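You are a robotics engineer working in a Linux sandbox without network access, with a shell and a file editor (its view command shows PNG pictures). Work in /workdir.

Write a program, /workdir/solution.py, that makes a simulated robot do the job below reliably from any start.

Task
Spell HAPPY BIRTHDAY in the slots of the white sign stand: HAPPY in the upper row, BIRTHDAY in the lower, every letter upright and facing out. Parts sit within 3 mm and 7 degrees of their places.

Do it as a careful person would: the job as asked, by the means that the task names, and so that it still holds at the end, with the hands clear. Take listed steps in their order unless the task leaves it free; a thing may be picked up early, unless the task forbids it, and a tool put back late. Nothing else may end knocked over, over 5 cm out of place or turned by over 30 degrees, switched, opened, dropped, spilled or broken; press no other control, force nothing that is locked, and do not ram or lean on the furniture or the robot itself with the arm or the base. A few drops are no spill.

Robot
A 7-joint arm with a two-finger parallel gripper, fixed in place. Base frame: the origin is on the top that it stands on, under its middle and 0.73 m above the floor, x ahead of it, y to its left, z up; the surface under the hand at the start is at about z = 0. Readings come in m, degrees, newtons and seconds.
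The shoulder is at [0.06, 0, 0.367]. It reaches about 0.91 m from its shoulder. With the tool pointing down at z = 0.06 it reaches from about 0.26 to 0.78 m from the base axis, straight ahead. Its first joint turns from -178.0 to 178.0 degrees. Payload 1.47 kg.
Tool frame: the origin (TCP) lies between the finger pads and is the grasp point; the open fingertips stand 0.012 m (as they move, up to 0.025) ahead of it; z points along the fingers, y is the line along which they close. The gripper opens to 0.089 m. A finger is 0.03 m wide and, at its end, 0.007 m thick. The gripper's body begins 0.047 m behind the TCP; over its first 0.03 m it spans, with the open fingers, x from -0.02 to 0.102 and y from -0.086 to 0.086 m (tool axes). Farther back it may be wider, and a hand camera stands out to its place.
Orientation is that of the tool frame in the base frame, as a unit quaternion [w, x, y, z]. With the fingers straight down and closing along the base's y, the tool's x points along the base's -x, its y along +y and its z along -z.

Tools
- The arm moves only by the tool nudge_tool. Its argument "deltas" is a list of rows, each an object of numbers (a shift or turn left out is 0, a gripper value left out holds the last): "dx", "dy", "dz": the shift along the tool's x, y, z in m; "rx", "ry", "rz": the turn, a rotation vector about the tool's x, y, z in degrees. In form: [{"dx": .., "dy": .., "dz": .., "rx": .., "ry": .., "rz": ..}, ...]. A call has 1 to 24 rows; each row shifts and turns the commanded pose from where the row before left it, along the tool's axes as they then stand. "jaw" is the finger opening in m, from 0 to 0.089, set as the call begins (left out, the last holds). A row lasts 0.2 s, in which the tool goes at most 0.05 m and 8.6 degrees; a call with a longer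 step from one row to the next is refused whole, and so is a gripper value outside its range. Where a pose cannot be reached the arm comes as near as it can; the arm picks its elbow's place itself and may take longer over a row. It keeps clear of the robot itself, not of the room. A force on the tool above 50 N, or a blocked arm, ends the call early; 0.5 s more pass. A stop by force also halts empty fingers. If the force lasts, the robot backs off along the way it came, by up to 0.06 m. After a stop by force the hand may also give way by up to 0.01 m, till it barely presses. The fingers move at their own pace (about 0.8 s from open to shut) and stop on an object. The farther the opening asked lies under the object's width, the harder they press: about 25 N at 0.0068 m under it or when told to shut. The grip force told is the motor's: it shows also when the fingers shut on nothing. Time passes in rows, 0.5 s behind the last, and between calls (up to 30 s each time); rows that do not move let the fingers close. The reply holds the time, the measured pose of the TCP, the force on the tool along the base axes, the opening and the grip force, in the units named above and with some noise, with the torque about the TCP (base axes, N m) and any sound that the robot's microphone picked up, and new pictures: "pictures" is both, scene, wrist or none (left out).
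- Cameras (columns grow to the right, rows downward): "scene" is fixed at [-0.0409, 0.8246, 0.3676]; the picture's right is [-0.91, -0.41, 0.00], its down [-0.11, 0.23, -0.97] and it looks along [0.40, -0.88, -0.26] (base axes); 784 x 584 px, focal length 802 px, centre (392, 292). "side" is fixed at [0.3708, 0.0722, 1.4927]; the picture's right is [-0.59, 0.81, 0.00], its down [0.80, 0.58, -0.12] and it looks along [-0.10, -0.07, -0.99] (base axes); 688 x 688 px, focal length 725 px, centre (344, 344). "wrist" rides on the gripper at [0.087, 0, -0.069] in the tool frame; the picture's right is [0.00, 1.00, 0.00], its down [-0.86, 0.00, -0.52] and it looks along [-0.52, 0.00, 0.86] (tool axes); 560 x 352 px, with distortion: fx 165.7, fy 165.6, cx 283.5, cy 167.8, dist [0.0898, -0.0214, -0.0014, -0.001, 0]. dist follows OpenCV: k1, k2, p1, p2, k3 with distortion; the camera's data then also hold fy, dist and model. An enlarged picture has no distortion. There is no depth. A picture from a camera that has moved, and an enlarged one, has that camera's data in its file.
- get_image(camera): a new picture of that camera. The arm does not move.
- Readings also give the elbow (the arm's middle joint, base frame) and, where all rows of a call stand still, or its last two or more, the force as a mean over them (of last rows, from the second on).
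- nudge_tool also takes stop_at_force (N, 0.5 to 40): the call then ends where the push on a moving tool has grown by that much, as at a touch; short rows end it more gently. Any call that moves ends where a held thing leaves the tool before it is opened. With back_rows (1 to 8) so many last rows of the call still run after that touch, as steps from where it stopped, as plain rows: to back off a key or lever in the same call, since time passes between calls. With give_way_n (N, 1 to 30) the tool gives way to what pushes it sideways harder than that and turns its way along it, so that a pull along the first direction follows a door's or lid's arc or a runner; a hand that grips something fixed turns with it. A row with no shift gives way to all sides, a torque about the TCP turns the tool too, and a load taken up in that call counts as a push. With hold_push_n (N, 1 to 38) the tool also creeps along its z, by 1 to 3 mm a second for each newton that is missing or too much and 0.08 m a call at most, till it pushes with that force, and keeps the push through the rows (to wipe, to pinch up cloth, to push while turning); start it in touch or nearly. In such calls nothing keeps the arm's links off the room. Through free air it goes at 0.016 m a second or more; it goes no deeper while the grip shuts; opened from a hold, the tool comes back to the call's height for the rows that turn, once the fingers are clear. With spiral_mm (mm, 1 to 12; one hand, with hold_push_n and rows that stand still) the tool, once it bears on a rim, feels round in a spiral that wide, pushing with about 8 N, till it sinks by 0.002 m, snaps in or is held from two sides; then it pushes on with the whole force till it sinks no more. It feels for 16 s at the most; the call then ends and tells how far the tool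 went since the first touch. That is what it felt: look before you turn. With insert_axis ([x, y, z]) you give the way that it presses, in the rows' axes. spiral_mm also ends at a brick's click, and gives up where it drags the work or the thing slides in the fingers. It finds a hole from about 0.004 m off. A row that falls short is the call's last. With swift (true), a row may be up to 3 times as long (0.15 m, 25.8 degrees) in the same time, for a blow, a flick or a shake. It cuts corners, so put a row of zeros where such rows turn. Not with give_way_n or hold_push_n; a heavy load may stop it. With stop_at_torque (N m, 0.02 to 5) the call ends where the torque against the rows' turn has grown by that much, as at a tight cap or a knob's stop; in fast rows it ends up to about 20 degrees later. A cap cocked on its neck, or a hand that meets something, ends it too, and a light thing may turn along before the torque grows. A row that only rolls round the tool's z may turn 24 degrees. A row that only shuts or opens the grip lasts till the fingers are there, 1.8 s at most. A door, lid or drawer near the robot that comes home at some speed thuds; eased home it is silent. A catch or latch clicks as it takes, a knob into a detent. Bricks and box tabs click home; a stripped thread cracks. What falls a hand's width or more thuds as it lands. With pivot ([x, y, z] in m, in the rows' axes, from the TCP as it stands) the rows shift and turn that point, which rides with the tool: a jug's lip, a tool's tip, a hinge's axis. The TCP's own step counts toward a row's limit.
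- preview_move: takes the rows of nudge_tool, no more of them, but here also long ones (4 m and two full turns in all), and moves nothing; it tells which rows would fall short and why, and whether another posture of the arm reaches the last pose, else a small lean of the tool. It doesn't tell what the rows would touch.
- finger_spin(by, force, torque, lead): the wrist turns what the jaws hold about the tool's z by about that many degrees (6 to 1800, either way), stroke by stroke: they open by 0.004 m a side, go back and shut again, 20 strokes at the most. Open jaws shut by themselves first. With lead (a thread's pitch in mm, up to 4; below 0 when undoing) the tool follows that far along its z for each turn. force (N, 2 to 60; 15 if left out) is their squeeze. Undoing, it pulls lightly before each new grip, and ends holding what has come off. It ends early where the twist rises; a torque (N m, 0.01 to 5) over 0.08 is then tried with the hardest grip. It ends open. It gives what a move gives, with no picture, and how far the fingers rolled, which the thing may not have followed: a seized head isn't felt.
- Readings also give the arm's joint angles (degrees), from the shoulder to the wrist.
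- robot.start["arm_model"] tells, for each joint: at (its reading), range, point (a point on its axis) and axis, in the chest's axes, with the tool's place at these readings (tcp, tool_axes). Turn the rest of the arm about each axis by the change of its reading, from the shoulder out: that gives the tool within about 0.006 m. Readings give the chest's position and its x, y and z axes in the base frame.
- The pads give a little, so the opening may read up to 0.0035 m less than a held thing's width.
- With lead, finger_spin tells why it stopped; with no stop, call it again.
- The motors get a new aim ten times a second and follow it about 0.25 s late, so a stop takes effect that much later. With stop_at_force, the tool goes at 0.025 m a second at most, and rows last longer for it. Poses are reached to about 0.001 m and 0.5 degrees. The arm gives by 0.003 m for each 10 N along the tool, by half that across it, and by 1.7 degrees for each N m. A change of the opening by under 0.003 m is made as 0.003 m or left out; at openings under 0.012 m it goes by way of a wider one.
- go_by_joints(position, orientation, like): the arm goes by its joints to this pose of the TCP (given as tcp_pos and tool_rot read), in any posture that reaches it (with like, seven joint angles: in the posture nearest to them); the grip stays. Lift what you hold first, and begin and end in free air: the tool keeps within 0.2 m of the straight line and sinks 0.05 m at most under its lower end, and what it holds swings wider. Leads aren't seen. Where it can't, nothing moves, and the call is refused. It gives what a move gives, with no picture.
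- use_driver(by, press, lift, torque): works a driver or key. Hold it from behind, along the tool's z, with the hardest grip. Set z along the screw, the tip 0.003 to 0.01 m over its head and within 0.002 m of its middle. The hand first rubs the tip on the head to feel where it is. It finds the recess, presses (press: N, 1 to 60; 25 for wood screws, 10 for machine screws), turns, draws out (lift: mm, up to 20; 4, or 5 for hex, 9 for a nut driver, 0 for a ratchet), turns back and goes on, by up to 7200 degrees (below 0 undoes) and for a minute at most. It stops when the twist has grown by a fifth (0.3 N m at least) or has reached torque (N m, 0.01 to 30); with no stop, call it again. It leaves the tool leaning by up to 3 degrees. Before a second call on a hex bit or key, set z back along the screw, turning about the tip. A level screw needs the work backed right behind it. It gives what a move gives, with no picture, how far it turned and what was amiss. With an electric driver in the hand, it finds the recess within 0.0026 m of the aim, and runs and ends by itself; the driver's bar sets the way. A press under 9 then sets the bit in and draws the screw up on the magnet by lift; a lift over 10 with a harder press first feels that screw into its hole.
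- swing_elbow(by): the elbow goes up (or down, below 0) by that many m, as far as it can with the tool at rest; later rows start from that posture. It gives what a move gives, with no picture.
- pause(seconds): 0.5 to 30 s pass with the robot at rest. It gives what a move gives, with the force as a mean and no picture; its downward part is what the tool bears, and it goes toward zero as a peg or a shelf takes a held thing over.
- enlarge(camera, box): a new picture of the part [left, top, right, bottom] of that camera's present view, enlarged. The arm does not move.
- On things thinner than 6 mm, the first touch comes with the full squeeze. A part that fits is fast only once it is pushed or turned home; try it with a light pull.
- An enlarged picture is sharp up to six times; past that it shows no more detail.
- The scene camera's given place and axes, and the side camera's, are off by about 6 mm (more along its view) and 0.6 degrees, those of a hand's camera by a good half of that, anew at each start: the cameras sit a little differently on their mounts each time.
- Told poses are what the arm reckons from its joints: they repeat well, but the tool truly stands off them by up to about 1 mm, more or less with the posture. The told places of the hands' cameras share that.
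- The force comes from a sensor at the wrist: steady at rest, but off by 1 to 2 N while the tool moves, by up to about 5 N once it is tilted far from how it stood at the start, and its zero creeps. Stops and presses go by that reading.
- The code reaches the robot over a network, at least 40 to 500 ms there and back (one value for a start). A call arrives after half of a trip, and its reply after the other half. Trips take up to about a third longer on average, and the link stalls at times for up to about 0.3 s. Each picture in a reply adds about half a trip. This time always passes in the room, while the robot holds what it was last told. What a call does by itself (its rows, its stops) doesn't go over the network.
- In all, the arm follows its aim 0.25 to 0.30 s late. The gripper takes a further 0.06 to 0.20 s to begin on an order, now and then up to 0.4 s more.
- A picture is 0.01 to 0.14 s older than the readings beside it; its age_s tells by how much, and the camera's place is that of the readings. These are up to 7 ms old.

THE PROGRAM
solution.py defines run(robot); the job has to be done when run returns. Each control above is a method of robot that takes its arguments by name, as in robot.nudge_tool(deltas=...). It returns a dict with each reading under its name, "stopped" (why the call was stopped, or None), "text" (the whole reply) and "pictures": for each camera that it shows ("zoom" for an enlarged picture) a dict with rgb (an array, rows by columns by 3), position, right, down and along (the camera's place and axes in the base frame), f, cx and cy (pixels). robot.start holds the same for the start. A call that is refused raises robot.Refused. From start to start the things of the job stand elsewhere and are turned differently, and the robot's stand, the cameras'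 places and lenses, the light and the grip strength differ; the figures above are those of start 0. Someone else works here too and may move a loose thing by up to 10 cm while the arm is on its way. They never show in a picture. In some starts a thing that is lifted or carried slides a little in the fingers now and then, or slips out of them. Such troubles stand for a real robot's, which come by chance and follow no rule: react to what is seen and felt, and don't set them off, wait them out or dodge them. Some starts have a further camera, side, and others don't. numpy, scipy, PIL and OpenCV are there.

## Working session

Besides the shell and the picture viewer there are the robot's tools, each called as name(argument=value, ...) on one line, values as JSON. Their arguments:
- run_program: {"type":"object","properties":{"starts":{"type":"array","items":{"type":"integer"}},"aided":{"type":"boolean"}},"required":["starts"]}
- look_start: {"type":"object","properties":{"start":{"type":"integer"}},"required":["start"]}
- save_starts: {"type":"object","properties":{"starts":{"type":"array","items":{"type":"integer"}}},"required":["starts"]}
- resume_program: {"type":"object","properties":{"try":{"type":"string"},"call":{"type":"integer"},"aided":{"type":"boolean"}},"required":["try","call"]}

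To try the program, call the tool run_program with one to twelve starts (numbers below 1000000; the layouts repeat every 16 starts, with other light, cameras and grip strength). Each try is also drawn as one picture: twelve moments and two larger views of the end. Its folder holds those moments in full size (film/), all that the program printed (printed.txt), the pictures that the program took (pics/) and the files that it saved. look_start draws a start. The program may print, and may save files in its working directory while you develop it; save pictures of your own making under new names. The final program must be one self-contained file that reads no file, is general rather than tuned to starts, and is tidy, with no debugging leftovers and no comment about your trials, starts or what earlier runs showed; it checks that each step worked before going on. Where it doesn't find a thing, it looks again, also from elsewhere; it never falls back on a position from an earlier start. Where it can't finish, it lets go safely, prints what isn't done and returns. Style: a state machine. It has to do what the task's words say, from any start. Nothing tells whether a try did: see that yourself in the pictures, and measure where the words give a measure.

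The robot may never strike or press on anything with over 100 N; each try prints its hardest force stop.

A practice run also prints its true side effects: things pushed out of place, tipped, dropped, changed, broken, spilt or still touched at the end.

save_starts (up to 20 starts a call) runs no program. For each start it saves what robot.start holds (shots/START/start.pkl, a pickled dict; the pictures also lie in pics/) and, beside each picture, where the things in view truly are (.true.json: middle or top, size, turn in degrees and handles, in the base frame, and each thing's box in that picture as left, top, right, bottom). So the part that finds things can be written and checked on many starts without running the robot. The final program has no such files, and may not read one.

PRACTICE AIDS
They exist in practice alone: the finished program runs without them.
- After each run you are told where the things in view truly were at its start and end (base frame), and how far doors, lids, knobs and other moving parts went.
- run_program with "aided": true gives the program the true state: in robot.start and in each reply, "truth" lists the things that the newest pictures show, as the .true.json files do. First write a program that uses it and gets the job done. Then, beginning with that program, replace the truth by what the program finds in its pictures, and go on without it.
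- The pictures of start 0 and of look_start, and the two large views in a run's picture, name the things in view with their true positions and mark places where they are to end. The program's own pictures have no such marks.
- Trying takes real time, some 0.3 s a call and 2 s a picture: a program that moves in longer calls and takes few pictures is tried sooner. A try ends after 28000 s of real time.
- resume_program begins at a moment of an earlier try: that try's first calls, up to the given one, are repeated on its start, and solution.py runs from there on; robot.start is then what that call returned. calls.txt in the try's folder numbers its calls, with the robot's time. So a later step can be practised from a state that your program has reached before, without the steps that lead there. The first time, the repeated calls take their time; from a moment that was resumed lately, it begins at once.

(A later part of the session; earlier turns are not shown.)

resume_program(try="runs/005_start4", call=60)

```text
start 4: the program ran to its end; ended at 148 s after 37 calls; force stops 0; side effects: sign tile5 is still touched; picture: runs/011_start4/film.png
truly, at the start (base frame, m): sign stand middle [0.219, -0.168, 0.033], turned -94.0 degrees; letter tile middle [0.31, -0.515, 0.035], turned -91.0 degrees; letter tile middle [0.265, 0.047, 0.035], turned -90.0 degrees; letter tile middle [0.375, 0.233, 0.035], turned 90.0 degrees; letter tile middle [0.42, -0.454, 0.035], turned -91.0 degrees; letter tile middle [0.311, -0.391, 0.035], turned -91.0 degrees; letter tile middle [0.419, -0.578, 0.035], turned -91.0 degrees; letter tile middle [0.265, 0.171, 0.035], turned -90.0 degrees; letter tile middle [0.375, 0.109, 0.035], turned -90.0 degrees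; letter tile middle [0.265, 0.233, 0.035], turned 90.0 degrees; letter tile middle [0.375, 0.047, 0.035], turned -90.0 degrees; letter tile middle [0.42, -0.516, 0.035], turned -91.0 degrees; letter tile middle [0.309, -0.577, 0.035], turned -91.0 degrees; letter tile middle [0.375, 0.171, 0.035], turned -90.0 degrees; spare letter middle [0.421, -0.392, 0.035], turned -91.0 degrees; spare letter middle [0.31, -0.453, 0.035], turned -91.0 degrees
truly, at the end (base frame, m): sign stand middle [0.219, -0.168, 0.033], turned -94.0 degrees; letter tile middle [0.31, -0.515, 0.035], turned -91.0 degrees; letter tile middle [0.265, 0.047, 0.035], turned -90.0 degrees; letter tile middle [0.375, 0.233, 0.035], turned 90.0 degrees; letter tile middle [0.42, -0.454, 0.035], turned -91.0 degrees; letter tile middle [0.311, -0.391, 0.035], turned -91.0 degrees; letter tile middle [0.544, -0.254, 0.395], turned 77.0 degrees; letter tile middle [0.265, 0.171, 0.035], turned -90.0 degrees; letter tile middle [0.375, 0.109, 0.035], turned -90.0 degrees; letter tile middle [0.265, 0.233, 0.035], turned 90.0 degrees; letter tile middle [0.375, 0.047, 0.035], turned -90.0 degrees; letter tile middle [0.42, -0.516, 0.035], turned -91.0 degrees; letter tile middle [0.309, -0.577, 0.035], turned -91.0 degrees; letter tile middle [0.375, 0.171, 0.035], turned -90.0 degrees; favour jar lid middle [0.565, -0.1, 0.081], turned 90.0 degrees; favour jar middle [0.565, -0.1, 0.043], turned 90.0 degrees
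.1] None 57
   ok  [ -20.  -13.    0.  136. -170.   57.   60.] [-20.2, -13.0, 0.1, 136.0, -170.1, 57.0, 60.2] [-0.1  0.1  0.2] None 113
   ok  [-20. -13.   0. 136. -90.  57.  60.] [-19.0, -12.9, -0.9, 136.0, -90.3, 57.3, 60.1] [ 0.   0.3 -0.4] None 73
   ok  [-20. -13.   0. 136.   0.  57.  60.] [-19.0, -13.1, -1.0, 136.0, -0.1, 56.9, 60.0] [-0.   0.1  0.4] None 0
--
   ok  [-20. -13.   0. 136.   0.   0. -80.] [-18.2, -12.9, -2.6, 136.0, -5.9, -0.3, -74.9] [ 0.4  0.5 -0.4] None 57
   ok  [-20. -13.   0. 136. -80.   0.   0.] [-22.1, -13.0, 2.1, 135.9, -80.3, -0.2, 0.8] [ 0.2 -0.1  0.1] None 57
   ok  [ -20.  -13.    0.  136. -120.    0.   40.] [-19.3, -13.0, -0.5, 136.2, -119.6, 0.5, 39.8] [-0.2  0.4 -0. ] None 57
   ok  [ -20.  -13.    0.  136. -165.    0.   85.] [-16.9, -13.1, -3.8, 136.4, -160.5, 0.5, 79.5] [ 0.5 -0.   0.1] None 57
   ok  [ -20.  -13.    0.  136. -165.  -57.   85.] [-20.1, -12.8, 0.1, 135.9, -164.9, -57.1, 84.9] [0.6 0.1 0.3] None 13
   ok  [ -20.  -13.    0.  136. -165.    0.   85.] [-18.3, -13.0, -1.6, 135.8, -165.8, -0.2, 85.4] [0.1 0.3 0.6] None 57
   ok  [-20. -13.   0. 136.   0.   0. -80.] [-17.8, -12.9, -2.8, 135.9, -4.5, 0.1, -76.1] [ 0.3 -0.3 -0.1] None 57
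   ok  [-20. -13.   0. 136.   0.  57. -80.] [-18.1, -13.2, -1.8, 136.2, -0.6, 56.9, -79.6] [-0.4  0.1  0.2] None 0
--
   ok  [-20. -13.   0. 136.   0.  57. -80.] [-18.0, -13.0, -1.8, 136.1, -0.6, 56.8, -79.5] [0.4 0.4 0.1] None 0
   ok  [-20. -13.   0. 136.   0.   0. -80.] [-18.2, -12.9, -2.2, 135.9, -3.3, 0.0, -77.2] [ 0.4  0.2 -0.1] None 57
   ok  [-20. -13.   0. 136.   0.   0. -50.] [-23.4, -12.9, 4.1, 135.8, 5.8, 0.1, -54.9] [ 0.  -0.4  0.1] None 57
   ok  [-20. -13.   0. 136.   0.   0.   0.] [-22.2, -12.9, 2.6, 135.8, 3.0, 0.3, -2.2] [0.2 0.1 0.5] None 57
   ok  [-20. -13.   0. 136.   0.   0.  80.] [-22.6, -12.9, 3.0, 136.1, 3.6, -0.3, 77.0] [ 0.1  0.3 -0.3] None 57
   ok  [-20. -13.   0. 136.   0.  57.  80.] [-20.0, -12.8, 0.0, 135.9, 0.1, 57.1, 79.9] [-0.3 -0.  -0.4] None 0
--
   ok  [-20. -13.   0. 136.   0.  57.  80.] [-20.0, -12.8, 0.0, 135.9, 0.1, 57.0, 79.9] [ 0.2 -0.1 -0.2] None 0
   ok  [-20. -13.   0. 136.  60.  30.  40.] [-18.6, -13.0, -1.3, 136.1, 60.1, 29.6, 39.9] [-0.3 -0.4  0.1] None 47
   ok  [-20. -13.   0. 136.  90.   0.   0.] [-18.7, -12.9, -1.3, 136.0, 89.7, 0.0, -0.2] [-0.1 -0.2 -0.8] None 57
   REF [-20. -13.   0. 136. 120. -30. -40.] it found no way there; nothing moved
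   REF [-20. -13.   0. 136. 165. -57. -80.] it found no way there; nothing moved
```

```bash
cd /workdir && ls && cat src/a_head.py src/b_kin.py
```

```text
ex.py
ex2.py
ex_common.py
fitgeo.py
geo.py
kin.py
mont.py
pics
runs
shots
solution.py
sph.py
src
start0
summ.py
t_plan.py
t_plan2.py
v
"""Spell HAPPY BIRTHDAY in the sign stand with the letter tiles from the two boards.

All lengths are in metres and all angles in degrees. A pose is a 4 x 4 matrix in the base frame.
The frames of tile, board and stand have z up, x along the reading direction and the front at -y.
"""
import itertools

import cv2
import numpy as np
from scipy.ndimage import gaussian_filter1d
from scipy.spatial.transform import Rotation

# ---------------------------------------------------------------- poses


def pose(position=(0, 0, 0), turn=(0, 0, 0)):
    """The pose at `position`, turned by the rotation vector `turn`."""
    result = np.eye(4)
    result[:3, :3] = Rotation.from_rotvec(turn, degrees=True).as_matrix()
    result[:3, 3] = position
    return result


def shift(x=0.0, y=0.0, z=0.0):
    return pose((x, y, z))


def turn(x=0.0, y=0.0, z=0.0):
    return pose(turn=(x, y, z))


def inv(frame):
    return np.linalg.inv(frame)


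def apply(frame, points):
    return np.asarray(points, float) @ frame[:3, :3].T + frame[:3, 3]


def rotation_of(frame):
    return Rotation.from_matrix(frame[:3, :3]).as_rotvec(degrees=True)


def heading(frame):
    return np.degrees(np.arctan2(frame[1, 0], frame[0, 0]))


def lean(frame):
    """How far the frame's z is from pointing up."""
    return np.degrees(np.arccos(np.clip(frame[2, 2], -1, 1)))


def apart(one, other):
    """Distance and angle between two poses."""
    step = inv(one) @ other
    return np.linalg.norm(step[:3, 3]), np.linalg.norm(rotation_of(step))


def at_height(frame, z):
    return shift(z=z - frame[2, 3]) @ frame


def unit(vectors):
    return vectors / np.maximum(np.linalg.norm(vectors, axis=-1, keepdims=True), 1e-12)


def corners(half):
    return np.array(list(itertools.product((-1, 1), repeat=3))) * half


DOWN = turn(x=180)


# ---------------------------------------------------------------- arm kinematics

SHOULDER = np.array([0.06, 0.0, 0.367])
UPPER_ARM = np.array([0.0525, 0.0, 0.293])
FOREARM = np.array([-0.0775, 0.0, 0.3426])
HAND = np.array([-0.076, 0.0, 0.247])
TOOL_AT_ZERO = np.diag([-1.0, -1.0, 1.0])
LIMITS = np.array([[-175, 175], [-116, 118], [-175, 175], [28, 181], [-175, 175], [-95, 178], [-175, 175.0]])
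LIMIT_COMFORT = np.array([15, 15, 15, 8, 12, 15, 15.0])

# Balls (link, centre, radius) that roughly fill the robot. Link 0 is the fixed part, link 7 the tool.
INNER_BALLS = [(0, (0, 0, -0.24), 0.055), (0, (0, 0, -0.17), 0.048), (0, (0, 0, -0.1), 0.048),
               (1, (0, 0, 0), 0.052), (2, (0, 0.06, 0), 0.052), (2, (0, 0.095, 0), 0.05),
               (2, (0, 0.075, 0.07), 0.05), (2, (0, 0.02, 0.13), 0.048)]
OUTER_BALLS = [(5, (0, -0.04, -0.11), 0.03), (5, (0, -0.075, -0.05), 0.028), (5, (0, -0.06, 0), 0.04),
               (6, (0, 0, 0), 0.04), (6, (-0.076, 0, 0), 0.045), (6, (-0.076, 0, 0.07), 0.042),
               (7, (0, 0, -0.09), 0.045), (7, (0.085, 0, -0.07), 0.025)]
ELBOW_BALLS = [(2, (0, 0.075, 0.07), 0.05), (2, (0, 0, 0.19), 0.05), (3, (0, 0, 0), 0.06),
               (4, (0, -0.08, 0), 0.05), (4, (-0.06, -0.05, 0.07), 0.05)]
MAST, MAST_RADIUS = np.array([-0.095, 0.165]), 0.03
HAND_EXTREMES = np.array([(0, 0, 0.055), (0.1, 0, -0.05), (0, 0.06, 0), (0, -0.06, 0)])
CLEAR_Z = 0.128
VIA_SPREAD = np.array([15, 20, 15, 20, 20, 20, 10.0])


def about(axis, degrees):
    """A stack of rotation matrices about the y (1) or z (2) axis."""
    cos, sin = np.cos(np.radians(degrees)), np.sin(np.radians(degrees))
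    i, j = (axis + 1) % 3, (axis + 2) % 3
    result = np.zeros(cos.shape + (3, 3))
    result[..., axis, axis] = 1
    result[..., i, i], result[..., j, j], result[..., i, j], result[..., j, i] = cos, cos, -sin, sin
    return result


def links(joints):
    """Origins and axes of the links 0 to 7 for a stack of postures."""
    origins = [np.tile(SHOULDER, (len(joints), 1))]
    axes = [np.tile(np.eye(3), (len(joints), 1, 1))]
    for i in range(7):
        axes.append(axes[-1] @ about(1 if i % 2 else 2, joints[:, i]))
        offset = {2: UPPER_ARM, 4: FOREARM, 6: HAND}.get(i, np.zeros(3))
        origins.append(origins[-1] + axes[-1 if i == 2 else -2] @ offset)
    axes[7] = axes[7] @ TOOL_AT_ZERO
    return origins, axes


def postures(tool, spacing=3.0):
    """The postures that put the tool at a pose, one for each branch and sampled angle of the last joint."""
    plain = np.degrees(np.arctan2(tool[1, 3], tool[0, 3] - SHOULDER[0])) - heading(tool)
    q7 = plain + np.arange(0, 360, spacing)
    hand = tool[:3, :3] @ TOOL_AT_ZERO @ about(2, -q7)
    wrist = tool[:3, 3] - SHOULDER - hand @ HAND
    upper, fore = np.linalg.norm(UPPER_ARM), np.linalg.norm(FOREARM)
    straight = np.arctan2(UPPER_ARM[0], UPPER_ARM[2]) - np.arctan2(FOREARM[0], FOREARM[2])
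    found = []
    with np.errstate(invalid="ignore"):
        q4 = np.degrees(straight + np.arccos(((wrist ** 2).sum(1) - upper ** 2 - fore ** 2) / (2 * upper * fore)))
        in_forearm = about(1, -q4) @ UPPER_ARM + FOREARM
        in_hand = np.einsum("nji,nj->ni", hand, wrist)
        roll = np.degrees(np.arcsin(-in_hand[:, 1] / in_forearm[:, 0]))
        for q5, sign in itertools.product((roll, 180 - roll), (1, -1)):
            q6 = np.degrees(np.arctan2(in_forearm[:, 0] * np.cos(np.radians(q5)), in_forearm[:, 2])
                            - np.arctan2(in_hand[:, 0], in_hand[:, 2]))
            arm = hand @ about(1, -q6) @ about(2, -q5) @ about(1, -q4)
            q1 = np.degrees(np.arctan2(sign * arm[:, 1, 2], sign * arm[:, 0, 2]))
            q2 = np.degrees(sign * np.arccos(np.clip(arm[:, 2, 2], -1, 1)))
            q3 = np.degrees(np.arctan2(sign * arm[:, 2, 1], -sign * arm[:, 2, 0]))
            found.append(np.stack([q1, q2, q3, q4, q5, q6, q7], 1))
    found = np.concatenate(found)
    middle = LIMITS.mean(1)
    found = (found[np.isfinite(found).all(1)] - middle + 180) % 360 - 180 + middle
    return found[((found > LIMITS[:, 0] + 2) & (found < LIMITS[:, 1] - 2)).all(1)]


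def body_gap(origins, axes):
    """The narrowest gap between the hand and the robot's own body, or between the elbow and the mast."""
    def placed(balls):
        return (np.stack([origins[k] + axes[k] @ np.array(centre, float) for k, centre, _ in balls], 1),
                np.array([radius for _, _, radius in balls]))

    (inner, inner_r), (outer, outer_r), (elbow, elbow_r) = map(placed, (INNER_BALLS, OUTER_BALLS, ELBOW_BALLS))
    gap = (np.linalg.norm(inner[:, :, None] - outer[:, None], axis=-1) - inner_r[:, None] - outer_r).min((1, 2))
    return np.minimum(gap, (np.linalg.norm(elbow[..., :2] - MAST, axis=-1) - elbow_r - MAST_RADIUS).min(1))


def strain(joints):
    """How awkward postures are: near a joint's end, near the robot's own body, or with the elbow swung out."""
    origins, axes = links(joints)
    margin = np.minimum(joints - LIMITS[:, 0], LIMITS[:, 1] - joints)
    swing = np.degrees(np.arcsin(np.minimum(np.abs(axes[4][:, 2, 1]), 1)))
    return (150 * (np.maximum(1 - margin / LIMIT_COMFORT, 0) ** 2).sum(1) + 1000 * (margin < 1).any(1)
            + 150 * np.maximum(1 - body_gap(origins, axes) / 0.06, 0) ** 2 + 1000 * (origins[3][:, 2] < 0.3)
            + swing + 0.25 * np.abs(joints[:, 4]) + 0.15 * np.abs(joints[:, 2]))


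def follow(joints, target):
    """Predict a straight move from each posture: the end postures and the worst strain on the way."""
    origins, axes = links(joints)
    start, start_axes = origins[7], axes[7]
    swing = Rotation.from_matrix(target[:3, :3] @ start_axes[0].T).as_rotvec()
    length = max(np.linalg.norm(target[:3, 3] - start[0]), 0.3 * np.linalg.norm(swing), 1e-3)
    steps = int(np.ceil(length / 0.005))
    worst = np.zeros(len(joints))
    for share in np.arange(1, steps + 1) / steps:
        aim = start + (target[:3, 3] - start) * share
        aim_axes = Rotation.from_rotvec(swing * share).as_matrix() @ start_axes
        before = joints
        for _ in range(3):
            origins, axes = links(joints)
            spins = np.stack([axes[i + 1][:, :, 1 if i % 2 else 2] for i in range(7)], 1)
            arms = origins[7][:, None] - np.stack(origins[1:], 1)
            jacobian = np.concatenate([np.cross(spins, arms), spins], 2)
            error = np.concatenate([aim - origins[7], 0.5 * np.cross(axes[7], aim_axes, axis=1).sum(2)], 1)
            square = jacobian.transpose(0, 2, 1) @ jacobian + 1e-6 * np.eye(6)
            joints = joints + np.degrees(jacobian @ np.linalg.solve(square, error[..., None]))[..., 0]
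        degrees_per_mm = np.abs(joints - before).max(1) * steps / length / 1000
        short = np.linalg.norm(error[:, :3], axis=1) > 0.002
        worst = np.maximum(worst, strain(joints) + 25 * degrees_per_mm + 1000 * short)
    return joints, worst


def plan(path):
    """Postures for a path's first pose from which straight moves reach the others: (costs, postures), best first."""
    if any(len(postures(tool, 6.0)) == 0 for tool in path[1:]):
        return np.zeros(0), np.zeros((0, 7))
    first = postures(path[0])
    if len(first) == 0:
        return np.zeros(0), first
    cost = strain(first)
    keep = np.argsort(cost)[:120]
    first, cost, joints = first[keep], cost[keep], first[keep]
    for tool in path[1:]:
        joints, worst = follow(joints, tool)
        cost = np.maximum(cost, worst)
    order = [i for i in np.argsort(cost) if cost[i] < 1000]
    return cost[order], first[order]


def path_cost(path):
    costs, _ = plan(path)
    return costs[0] if len(costs) else np.inf


def tool_at(joints):
    origins, axes = links(joints[None])
    result = shift(*origins[7][0])
    result[:3, :3] = axes[7][0]
    return result


def room(joints):
    """For each posture: the height of the lowest point of the hand and a held tile, and the gap to the body."""
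    origins, axes = links(joints)
    return (origins[7][:, None, 2] + axes[7][:, 2] @ HAND_EXTREMES.T).min(1), body_gap(origins, axes)


def route(start, end):
    """Postures through which a move by the joints stays high and clear of the body, or None."""
    heights, gaps = room(np.array([start, end]))
    floor, least_gap = min(CLEAR_Z, heights.min() - 0.003), min(0.03, gaps.min() - 0.003)

    def free(ways):
        height, gap = room(ways.reshape(-1, 7))
        return ((height > floor) & (gap > least_gap)).reshape(ways.shape[:-1]).all(0)

    if free(np.linspace(start, end, 30)):
        return [end]
    dice = np.random.default_rng(0)
    stops = start + dice.uniform(0, 1, (400, 1)) * (end - start) + dice.normal(0, 1, (400, 7)) * VIA_SPREAD
    stops = np.clip(stops, LIMITS[:, 0] + 8, LIMITS[:, 1] - 8)
    stops = stops[free(np.linspace(start, stops, 20)) & free(np.linspace(stops, end, 20))]
    if len(stops) == 0:
        return None
    detour = np.linalg.norm(stops - start, axis=1) + np.linalg.norm(stops - end, axis=1)
    return [stops[np.argmin(detour + 0.1 * strain(stops))], end]


def stages(start, end):
    """Split a move by the joints so that in each stage the tool keeps near its straight way."""
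    for count in range(1, 8):
        way = np.linspace(start, end, 2 * count + 1)
        origins, axes = links(way)
        place, pointing = origins[7], axes[7][:, :, 2]
        bow = np.linalg.norm(place[1::2] - (place[:-2:2] + place[2::2]) / 2, axis=1).max()
        nod = np.linalg.norm(pointing[1::2] - unit(pointing[:-2:2] + pointing[2::2]), axis=1).max()
        if bow < 0.13 and nod < 0.15:
            break
    return list(way[2::2])
```

```bash
cd /workdir && cat src/c_view.py src/e_arm.py ex.py ex2.py; cat geo.py fitgeo.py mont.py t_plan.py
```

```text
# ---------------------------------------------------------------- pictures

TIP_OPEN, TIP_SHUT, JAW_MAX = 0.012, 0.025, 0.089


def camera_pose(picture):
    result = shift(*picture["position"])
    result[:3, :3] = Rotation.from_matrix(np.array([picture[k] for k in ("right", "down", "along")]).T).as_matrix()
    return result


def tip_reach(jaw):
    """How far the fingertips stand ahead of the TCP."""
    return TIP_SHUT - (TIP_SHUT - TIP_OPEN) * (jaw / JAW_MAX) ** 2.5


def gripper_boxes(jaw):
    """Boxes (pose in the tool frame, half size) that cover the gripper's body, fingers and finger links."""
    tip, boxes = tip_reach(jaw), [(shift(z=-0.1), np.array([0.037, 0.06, 0.056]))]
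    for side in (1, -1):
        for thick, front, back in ((0.009, 0.002, 0.014), (0.015, -0.010, 0.03), (0.026, -0.024, 0.05),
                                   (0.05, -0.040, 0.09)):
            middle = shift(y=side * (jaw / 2 - 0.001 + thick / 2), z=tip + (front - back) / 2)
            boxes.append((middle, np.array([0.017, thick / 2 + 0.001, (front + back) / 2])))
    return boxes


def hidden(eye, points, boxes):
    """Which points are hidden from the eye by any of the boxes."""
    result = np.zeros(len(points), bool)
    for frame, half in boxes:
        back = inv(frame)
        origin = apply(back, eye)
        ray = apply(back, points) - origin
        ray[np.abs(ray) < 1e-9] = 1e-9
        one, other = (-half - origin) / ray, (half - origin) / ray
        enter, leave = np.minimum(one, other).max(1), np.maximum(one, other).min(1)
        result |= (enter < leave) & (enter < 1) & (leave > 0)
    return result


# ---------------------------------------------------------------- moving

TRAVEL_Z = 0.19


class Setback(Exception):
    """A step did not work out."""


class Arm:
    """Keeps track of the arm's state and turns poses into calls."""

    def __init__(self, robot):
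        self.robot = robot
        self.note(robot.start)
        self.aim = self.tool
        self.lens = robot.start["pictures"]["wrist"]
        self.mount = inv(self.tool) @ camera_pose(self.lens)

    def note(self, reply):
        self.tool = shift(*reply["tcp_pos"])
        self.tool[:3, :3] = Rotation.from_quat(np.roll(reply["tool_rot"], -1)).as_matrix()
        self.joints = np.array(reply["joint angles"], float)
        self.jaw = reply["grip_width"]
        self.force = np.array(reply["ft_force"], float)
        self.reply = reply

    def arrived(self, target):
        """Whether the last move ended at its target; if not, the next one starts from where the tool is."""
        distance, angle = apart(self.tool, target)
        reached = not self.reply["stopped"] and distance < 0.002 and angle < 1.5
        self.aim = target if reached else self.tool
        return reached

    def rows(self, targets, step):
        rows, now = [], self.aim
        for target in targets:
            distance, angle = apart(now, target)
            count = int(np.ceil(max(distance / step, angle / min(8.0, 400 * step), 1)))
            travel, spin = (target[:3, 3] - now[:3, 3]) / count, rotation_of(inv(now) @ target) / count
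            for _ in range(count):
                along = now[:3, :3].T @ travel
                rows.append(dict(zip(("dx", "dy", "dz", "rx", "ry", "rz"), map(float, [*along, *spin]))))
                now = now @ pose(along, spin)
        return rows

    def line(self, *targets, step=0.03, **options):
        """Move straight through the poses; tell whether the last one was reached."""
        rows = self.rows(targets, step)
        for first in range(0, len(rows), 24):
            self.note(self.robot.nudge_tool(deltas=rows[first:first + 24], **options))
            if self.reply["stopped"]:
                break
        return self.arrived(targets[-1])

    def set_jaw(self, jaw):
        self.line(self.aim, jaw=float(jaw))

    def jump(self, target, like):
        quaternion = np.roll(Rotation.from_matrix(target[:3, :3]).as_quat(), 1)
        try:
            self.note(self.robot.go_by_joints(position=target[:3, 3].tolist(), orientation=quaternion.tolist(),
                                              like=like.tolist()))
        except self.robot.Refused:
            return False
        return self.arrived(target)

    def travel(self, target, like):
        """Go by the joints to a pose, in the given posture; tell whether it was reached."""
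        stops = route(self.joints, like)
        if stops is None:
            return False
        way = [joints for start, end in zip([self.joints] + stops, stops) for joints in stages(start, end)]
        return all(self.jump(tool_at(joints), joints) for joints in way[:-1]) and self.jump(target, like)


import pickle,time
np.set_printoptions(suppress=True,precision=4,linewidth=200)
def run(robot):
    arm=Arm(robot);log=[]
    T0=robot.start['truth'];st=[t for t in T0 if t['name']=='sign stand'][0];tiles=[t for t in T0 if t['name']=='letter tile']
    print(len(tiles))
    def say(tag,target=None):
        r=arm.reply;e='' if target is None else ((arm.tool[:3,3]-target[:3,3])*1000).round(1)
        print(tag,e,r['joint angles'],'F',r['ft_force'],'g',r['grip_width'],r['grip_force'],'t',r['time_s'],[l for l in r['text'].split('\n') if ': [' not in l and not l.startswith(('time_s','grip_'))] or '')
    def zoom(tag,P=None):
        nonlocal st
        box=[0,0,560,352]
        if P is not None:
            L=arm.lens;c=apply(inv(arm.tool@arm.mount),P);c[:,2]=np.maximum(c[:,2],0.01);xy=c[:,:2]/c[:,2:];r2=np.minimum((xy**2).sum(1,keepdims=True),3)
            uv=xy*(1+L['dist'][0]*r2+L['dist'][1]*r2**2)*L['f']+[L['cx'],L['cy']]
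            box=np.clip(np.r_[uv.min(0),uv.max(0)],0,[560,352,560,352]).tolist()
        r=robot.enlarge(camera='wrist',box=box);log.append(dict(tag=tag,pic=r['pictures']['zoom'],truth=r['truth'],tool=arm.tool,jaw=arm.jaw,joints=arm.joints))
        for t in r['truth']:
            if t['name']=='sign stand':
                if np.linalg.norm(np.subtract(t['centre'],st['centre']))>0.0015: print('STAND MOVED',st,t)
                st=t
        return r['truth']
    def goto(paths):
        res=[(plan(p),p) for p in paths];res=[(c[i]+3*k,Q[i],p) for k,((c,Q),p) in enumerate(res) for i in range(0,min(len(c),12),4)]
        for c,q,p in sorted(res,key=lambda r:r[0]):
            if arm.travel(p[0],q): print('  goto cost',int(c),q.round());say('  jump',p[0]);return p
            print('  refused',q.round())
        raise Setback
    def approach(T,low):
        out=unit(T[:2,3]-SHOULDER[:2])
        return [[shift(*(out*o))@at_height(T,TRAVEL_Z),at_height(T,low),T] for o in (0,0.06,-0.04)]
    try:
        for az in(-50,0,50):
            T=shift(0.06)@turn(z=az)@shift(0.45,0,0.35)@turn(z=90)@DOWN;goto([[T]]);zoom('survey')
        S=pose([*st['centre'][:2],0],[0,0,st['yaw']])
        for yaw in(0,90,180,270):
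            P=apply(S@shift(z=0.033),corners(np.array([0.15,0.054,0.033])))
            try: goto([[S@turn(z=yaw+d)@shift(-0.05,0,0.22)@DOWN] for d in(0,25,-25)]);zoom('cal',P)
            except Setback: print('no cal view')
        C=np.array([t['centre'] for t in tiles]);left=np.array([1,2,6,7,8,9,12]);right=np.array([0,3,4,5,10,11])
        for ids in(left,right):
            B=pose([*((C[ids[[0,1]]].mean(0) if ids is left else (C[5]+C[4])/2)[:2]),0],[0,0,tiles[ids[0]]['yaw']])
            for sg in(-1,1):
                try:
                    goto([[B@shift(0,sg*0.17,0)@turn(z=sg*90+d)@shift(-0.087,0,0.2)@DOWN@turn(y=-tl)] for tl in(15,0) for d in(0,25,-25,70,-70)])
                    for y in(-0.055,0.055): zoom('board',apply(B@shift(0,y,0.035),corners(np.array([0.125,0.02,0.03]))))
                    zoom('boardall',apply(B@shift(0,0,0.035),corners(np.array([0.14,0.17,0.03]))))
                except Setback: print('no board view')
        for k in [5,6,7,8,9,10,11,12,0,1,2,3,4]:
            t=tiles[k];print('== tile',k,t['centre'])
            def slot():
                S=pose([*st['centre'][:2],0],[0,0,st['yaw']])
                return S@(shift((k-2)*0.035,0.03,0.066) if k<5 else shift((k-8.5)*0.035,-0.031,0.024))
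            tile=pose(t['centre'],[0,0,t['yaw']]);best=None
            for tilt in(0,8,-8,16,-16,22,-22):
                for side in(0,180):
                    G=shift(z=0.024)@turn(z=side)@DOWN@turn(y=tilt)
                    c1=min(path_cost(p) for p in approach(tile@G,0.11))
                    if c1>400:continue
                    c=c1+min(path_cost(p) for p in approach(slot()@shift(z=0.008)@G,0.135 if k>4 else 0.175))+4*abs(tilt)
                    if best is None or c<best[0]:best=(c,G,tilt,side)
                if best and best[0]<4*abs(tilt)+32:break
            c,G,tilt,side=best;print('  grasp',int(c),tilt,side)
            p=goto(approach(tile@G,0.11));arm.line(p[1],jaw=0.034);say('  hover',p[1])
            tr=zoom(f'hover{k}',apply(tile,corners(np.array([0.04,0.04,0.035]))))
            near=min([u for u in tr if u['name']=='letter tile'],key=lambda u:np.linalg.norm(np.subtract(u['centre'],t['centre'])))
            if np.linalg.norm(np.subtract(near['centre'],t['centre']))>0.0015: print('TILE MOVED',t,near); zoom('moved'); continue
            arm.line(p[2],step=0.01,stop_at_force=5);say('  down',p[2])
            zoom(f'pre{k}',apply(tile,corners(np.array([0.025,0.025,0.035]))))
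            arm.set_jaw(0.004);say('  shut',p[2])
            arm.line(p[1],p[0],step=0.02);say('  lift',p[0])
            tr=zoom(f'held{k}',apply(arm.tool@inv(G),corners(np.array([0.022,0.02,0.034]))))
            if arm.jaw<0.007: print('LOST');zoom('lost');arm.set_jaw(0.03);continue
            p=goto(approach(slot()@shift(z=0.008)@G,0.135 if k>4 else 0.175));
            tr=zoom(f'arrive{k}')
            if arm.jaw<0.007: print('LOST');zoom('lost');arm.set_jaw(0.03);continue
            A=at_height(slot()@G,p[1][2,3]);arm.line(A,step=0.015);say('  over',A)
            zoom(f'over{k}',np.r_[apply(slot(),corners(np.array([0.06,0.05,0.001]))),apply(arm.tool@inv(G),corners(np.array([0.022,0.02,0.034])))])
            A=slot()@shift(z=0.034)@G;arm.line(A,step=0.01,stop_at_force=4);say('  low',A)
            tr=zoom(f'low{k}',np.r_[apply(slot(),corners(np.array([0.035,0.03,0.001]))),apply(arm.tool@inv(G),corners(np.array([0.022,0.02,0.034])))])
            near=min([u for u in tr if u['name']=='letter tile'],key=lambda u:np.linalg.norm(u['centre']-(arm.tool@inv(G))[:3,3]));print('  in hand',(apply(G@inv(arm.tool),near['centre'])*1000).round(1),near['tilt'])
            A=slot()@shift(z=0.002)@G;arm.line(A,step=0.004,stop_at_force=5);say('  insert',A);print('  depth',round(1000*(slot()[2,3]-((arm.tool@inv(G))[2,3]-0.026)),1))
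            arm.set_jaw(0.024);arm.line(p[1],step=0.015);say('  up',p[1])
            tr=zoom(f'placed{k}',apply(slot()@shift(z=0.01),corners(np.array([0.06,0.04,0.03]))))
            near=min([u for u in tr if u['name']=='letter tile'],key=lambda u:np.linalg.norm(u['centre']-slot()[:3,3]));print('  placed',(apply(inv(slot()),near['centre'])*1000).round(1),near['tilt'],near['yaw'],near['foot_top_z'])
            arm.line(p[0]);say('  away',p[0])
        goto([[pose([*st['centre'][:2],0],[0,0,st['yaw']])@turn(z=yaw)@shift(-0.05,0,0.25)@DOWN] for yaw in (-90,0,180,90)]);zoom('end')
    finally:
        pickle.dump(log,open('log.pkl','wb'))

np.set_printoptions(suppress=True,precision=3,linewidth=200)
def run(robot):
    class R:
        Refused=robot.Refused
        def __getattr__(s,n):
            def f(**k):
                try: r=getattr(robot,n)(**k)
                except robot.Refused as e: print('   REF',np.round(k.get('like',0)),e); raise
                if n=='go_by_joints': print('   ok ',np.round(k['like']),r['joint angles'],(np.subtract(r['tcp_pos'],k['position'])*1000).round(1),r['stopped'],round(180-lean(tool_at(np.array(k['like'])))))
                return r
            return f
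    r=R()
    r.start=robot.nudge_tool(deltas=[{'dx':0}],pictures='wrist')
    arm=Arm(r);print(arm.joints,arm.tool[:3,3],arm.jaw)
    home=np.array([-20,-13,0,136,0,57,60.])
    print(arm.travel(tool_at(home),home))
    def seq(L):
        print('--')
        for q in L:
            q=np.array(q,float)
            if len(q)==3:q=np.r_[home[:4],q]
            arm.jump(tool_at(q),q)
    seq([[a,57,60] for a in(-30,-60,-90,-120,-150,-170)])
    seq([[-170,a,60] for a in(30,10,-10,-30,-57)])
    seq([[-170,a,60] for a in(-30,0,57)]+[[-90,57,60],[0,57,60]])
    seq([[0,0,-80],[-80,0,0],[-120,0,40],[-165,0,85],[-165,-57,85],[-165,0,85],[0,0,-80],[0,57,-80]])
    seq([[0,57,-80],[0,0,-80],[0,0,-50],[0,0,0],[0,0,80],[0,57,80]])
    seq([[0,57,80],[60,30,40],[90,0,0],[120,-30,-40],[165,-57,-80]])
import numpy as np, cv2, json, pickle, glob
from mont import mont
def load(f):
    c=json.load(open(f[:-4]+'.json')); c={k:(np.array(v) if isinstance(v,list) else v) for k,v in c.items()}
    c['rgb']=cv2.imread(f)[:,:,::-1].copy(); return c
def proj(c,P):
    d=np.asarray(P,float)-c['position']; z=d@c['along']; x=d@c['right']/z; y=d@c['down']/z
    if 'dist' in c:
        k1,k2,p1,p2,k3=c['dist']; r2=x*x+y*y; g=1+k1*r2+k2*r2*r2
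        x,y=x*g+2*p1*x*y+p2*(r2+2*x*x), y*g+p1*(r2+2*y*y)+2*p2*x*y
    return np.stack([c['cx']+c['f']*x,c['cy']+c.get('fy',c['f'])*y],-1)
def ortho(c,z,x0,x1,y0,y1,res):
    X,Y=np.meshgrid(np.arange(x0,x1,res),np.arange(y0,y1,res),indexing='ij')
    uv=proj(c,np.stack([X,Y,X*0+z],-1)).astype(np.float32)
    return cv2.remap(c['rgb'],uv[...,0],uv[...,1],cv2.INTER_LINEAR)
import pickle,numpy as np,cv2
from geo import *
from kin import Rq
from scipy.spatial.transform import Rotation as Rot
from scipy.optimize import least_squares
from scipy.ndimage import map_coordinates
np.set_printoptions(suppress=True,precision=4,linewidth=200)
log=pickle.load(open('runs/004_start4/log.pkl','rb'))
V=[r for r in log if r.get('pictures') and 'zoom' in r['pictures']]
print(V[0].keys())
print(V[0]['text'])
names='x y yaw cx cy cz rx ry rz pitch sl sw yl zl yu zu L yf ym yb'.split()
def edges(g):
    E=[]
    def rect(x0,x1,y0,y1,z,kind,sides=(0,1,2,3),n=5):
        C=np.array([[x0,y0,z],[x1,y0,z],[x1,y1,z],[x0,y1,z]])
        for i in sides:
            a,b=C[i],C[(i+1)%4]
            for t in np.linspace(0.2,0.8,n) if kind==0 else np.linspace(0.05,0.95,20): E.append(np.r_[a+(b-a)*t,(b-a)/np.linalg.norm(b-a),kind])
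    for n,y,z in((8,g['yl'],g['zl']),(5,g['yu'],g['zu'])):
        for i in range(n):
            x=(i-(n-1)/2)*g['pitch'];rect(x-g['sl']/2,x+g['sl']/2,y-g['sw']/2,y+g['sw']/2,z,0)
    rect(-g['L']/2,g['L']/2,g['yf'],g['ym'],g['zl'],1,(0,1,3));rect(-g['L']/2,g['L']/2,g['ym'],g['yb'],g['zu'],1)
    return np.array(E)
def cam(r,g):
    c=dict(r['pictures']['zoom']);B=np.array([c['right'],c['down'],c['along']]).T
    c['position']=c['position']+B@[g['cx'],g['cy'],g['cz']];B=B@Rot.from_rotvec([g['rx'],g['ry'],g['rz']]).as_matrix()
    c['right'],c['down'],c['along']=B.T;return c
def world(g):
    E=edges(g);R=Rot.from_rotvec([0,0,g['yaw']]).as_matrix();return E[:,:3]@R.T+[g['x'],g['y'],0],E[:,3:6]@R.T,E[:,6]
x=np.array([0.219,-0.168,np.radians(-94),0,0,0,0,0,0,0.034,0.031,0.015,-0.032,0.026,0.027,0.066,0.3,-0.054,0.0,0.054])
for rng in [10,8,6,4,3,2,2]:
    g=dict(zip(names,x));obs=[]
    for r in V:
        c=cam(r,g);P,D,K=world(g);uv=proj(c,P);t=proj(c,P+D*1e-4)-uv;t/=np.linalg.norm(t,axis=1)[:,None];n=np.stack([t[:,1],-t[:,0]],1)
        inn=proj(c,P+np.cross([0,0,1],D)*1e-4)-uv;n*=np.sign((n*inn).sum(1))[:,None]
        G=cv2.GaussianBlur(c['rgb'][...,2].astype(np.float32),(0,0),0.7);s=np.arange(-rng,rng+.01,0.25)
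        S=uv[:,None]+n[:,None]*s[None,:,None];pr=map_coordinates(G,[S[...,1]-.5,S[...,0]-.5],order=3,cval=0)
        gr=np.gradient(pr,axis=1)*4*np.where(K==0,-1,1)[:,None];k=gr.argmax(1);ok=(gr.max(1)>np.where(K==0,20,5))&(k>0)&(k<len(s)-1)&(uv>12).all(1)&(uv<[548,338]).all(1)&(((P-c['position'])@c['along'])>0.03)
        obs.append((ok,uv+n*s[k][:,None],n))
    def res(x):
        g=dict(zip(names,x));P,D,K=world(g)
        return np.concatenate([((proj(cam(r,g),P)-o)*n).sum(1)[ok] for r,(ok,o,n) in zip(V,obs)]+[[1e4*(g['zu']-0.066),1e4*(g['yf']+g['yb'])]])
    x=least_squares(res,x,loss='cauchy',f_scale=rng/5,x_scale=0.001).x
    print(rng,len(res(x)),np.median(np.abs(res(x))),{k:round(float(v)*(1000 if k not in('yaw','rx','ry','rz') else 57.3),2) for k,v in zip(names,x)})
import cv2,numpy as np,sys
def mont(ims,cols,w=None,h=None):
    h=h or max(i.shape[0] for i in ims); w=w or max(i.shape[1] for i in ims)
    rows=(len(ims)+cols-1)//cols
    M=np.zeros((rows*h,cols*w,3),np.uint8)
    for k,i in enumerate(ims):
        if i.ndim==2: i=cv2.cvtColor(i,cv2.COLOR_GRAY2BGR)
        s=min(h/i.shape[0],w/i.shape[1])
        if s!=1: i=cv2.resize(i,None,fx=s,fy=s,interpolation=cv2.INTER_AREA if s<1 else cv2.INTER_CUBIC)
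        i=i[:h,:w]
        r,c=divmod(k,cols); M[r*h:r*h+i.shape[0],c*w:c*w+i.shape[1]]=i
    return M
if __name__=='__main__':
    cv2.imwrite(sys.argv[1],mont([cv2.imread(f) for f in sys.argv[3:]],int(sys.argv[2])))
import json,glob,time
exec(open('src/a_head.py').read()+open('src/b_kin.py').read())
np.set_printoptions(suppress=True,precision=2,linewidth=200)
def truth(s):
    best=[]
    for f in glob.glob(f'shots/{s}/pics/*.true.json'): best+=json.load(open(f))['things']
    st=[t for t in best if t['name']=='sign stand'][0]
    return st,list({tuple(t['centre']):t for t in best if t['name']=='letter tile'}.values())
if __name__=='__main__':
  print(strain(np.array([[-76.0,-10.4,48.2,164.7,-160.3,-23.7,-132.5],[-77.6, -1.9, 56.4, 163.6, -174.8, -17.6, -112.2],[46.3, -12.9, -52.8, 165.6, 154.3, -24.5, 111.9],[6.25, 3.18, -22.72, 124.73, 1.57, 52.32, 162.64],[-39.7, -25.3, -0.2, 154.8, 0.0, 50.4, -9.9]])))
  for s in range(16):
    st,tiles=truth(s);S=pose([*st['centre'][:2],0],[0,0,st['yaw']]);t0=time.time()
    out=[]
    for n,y,z in((8,-0.031,0.056),(5,0.03,0.098)):
        for i in range(n):
            cs=[]
            for side in(0,180):
                T=S@shift((i-(n-1)/2)*0.035,y,z)@turn(z=side)@DOWN
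                c,Q=plan([at_height(T,0.2),T]);cs.append(int(c[0]) if len(c) else -1)
            if max(cs)>60 or min(cs)<0: out.append((round(float(np.hypot(T[0,3]-0.06,T[1,3])),3),cs,Q[0].round().astype(int).tolist() if len(Q) else None))
    print(s,round(time.time()-t0,1),'slots',[o[:2] for o in out], min(out)[2] if out else '')
    out=[]
    for t in tiles:
        cs=[]
        for side in(0,180):
            for tilt in(0,8,-8,16,-16,24,-24):
                T=pose(t['centre'],[0,0,t['yaw']])@shift(z=0.024)@turn(z=side)@DOWN@turn(y=tilt)
                c=path_cost([at_height(T,0.2),T])
                if c<150:break
            cs.append((int(c) if c<1e4 else -1,tilt))
        if max(cs)[0]>60 or min(cs)[0]<0 or cs[0][1] or cs[1][1]: out.append((round(float(np.hypot(T[0,3]-0.06,T[1,3])),3),cs))
    print('     tiles',out)
```

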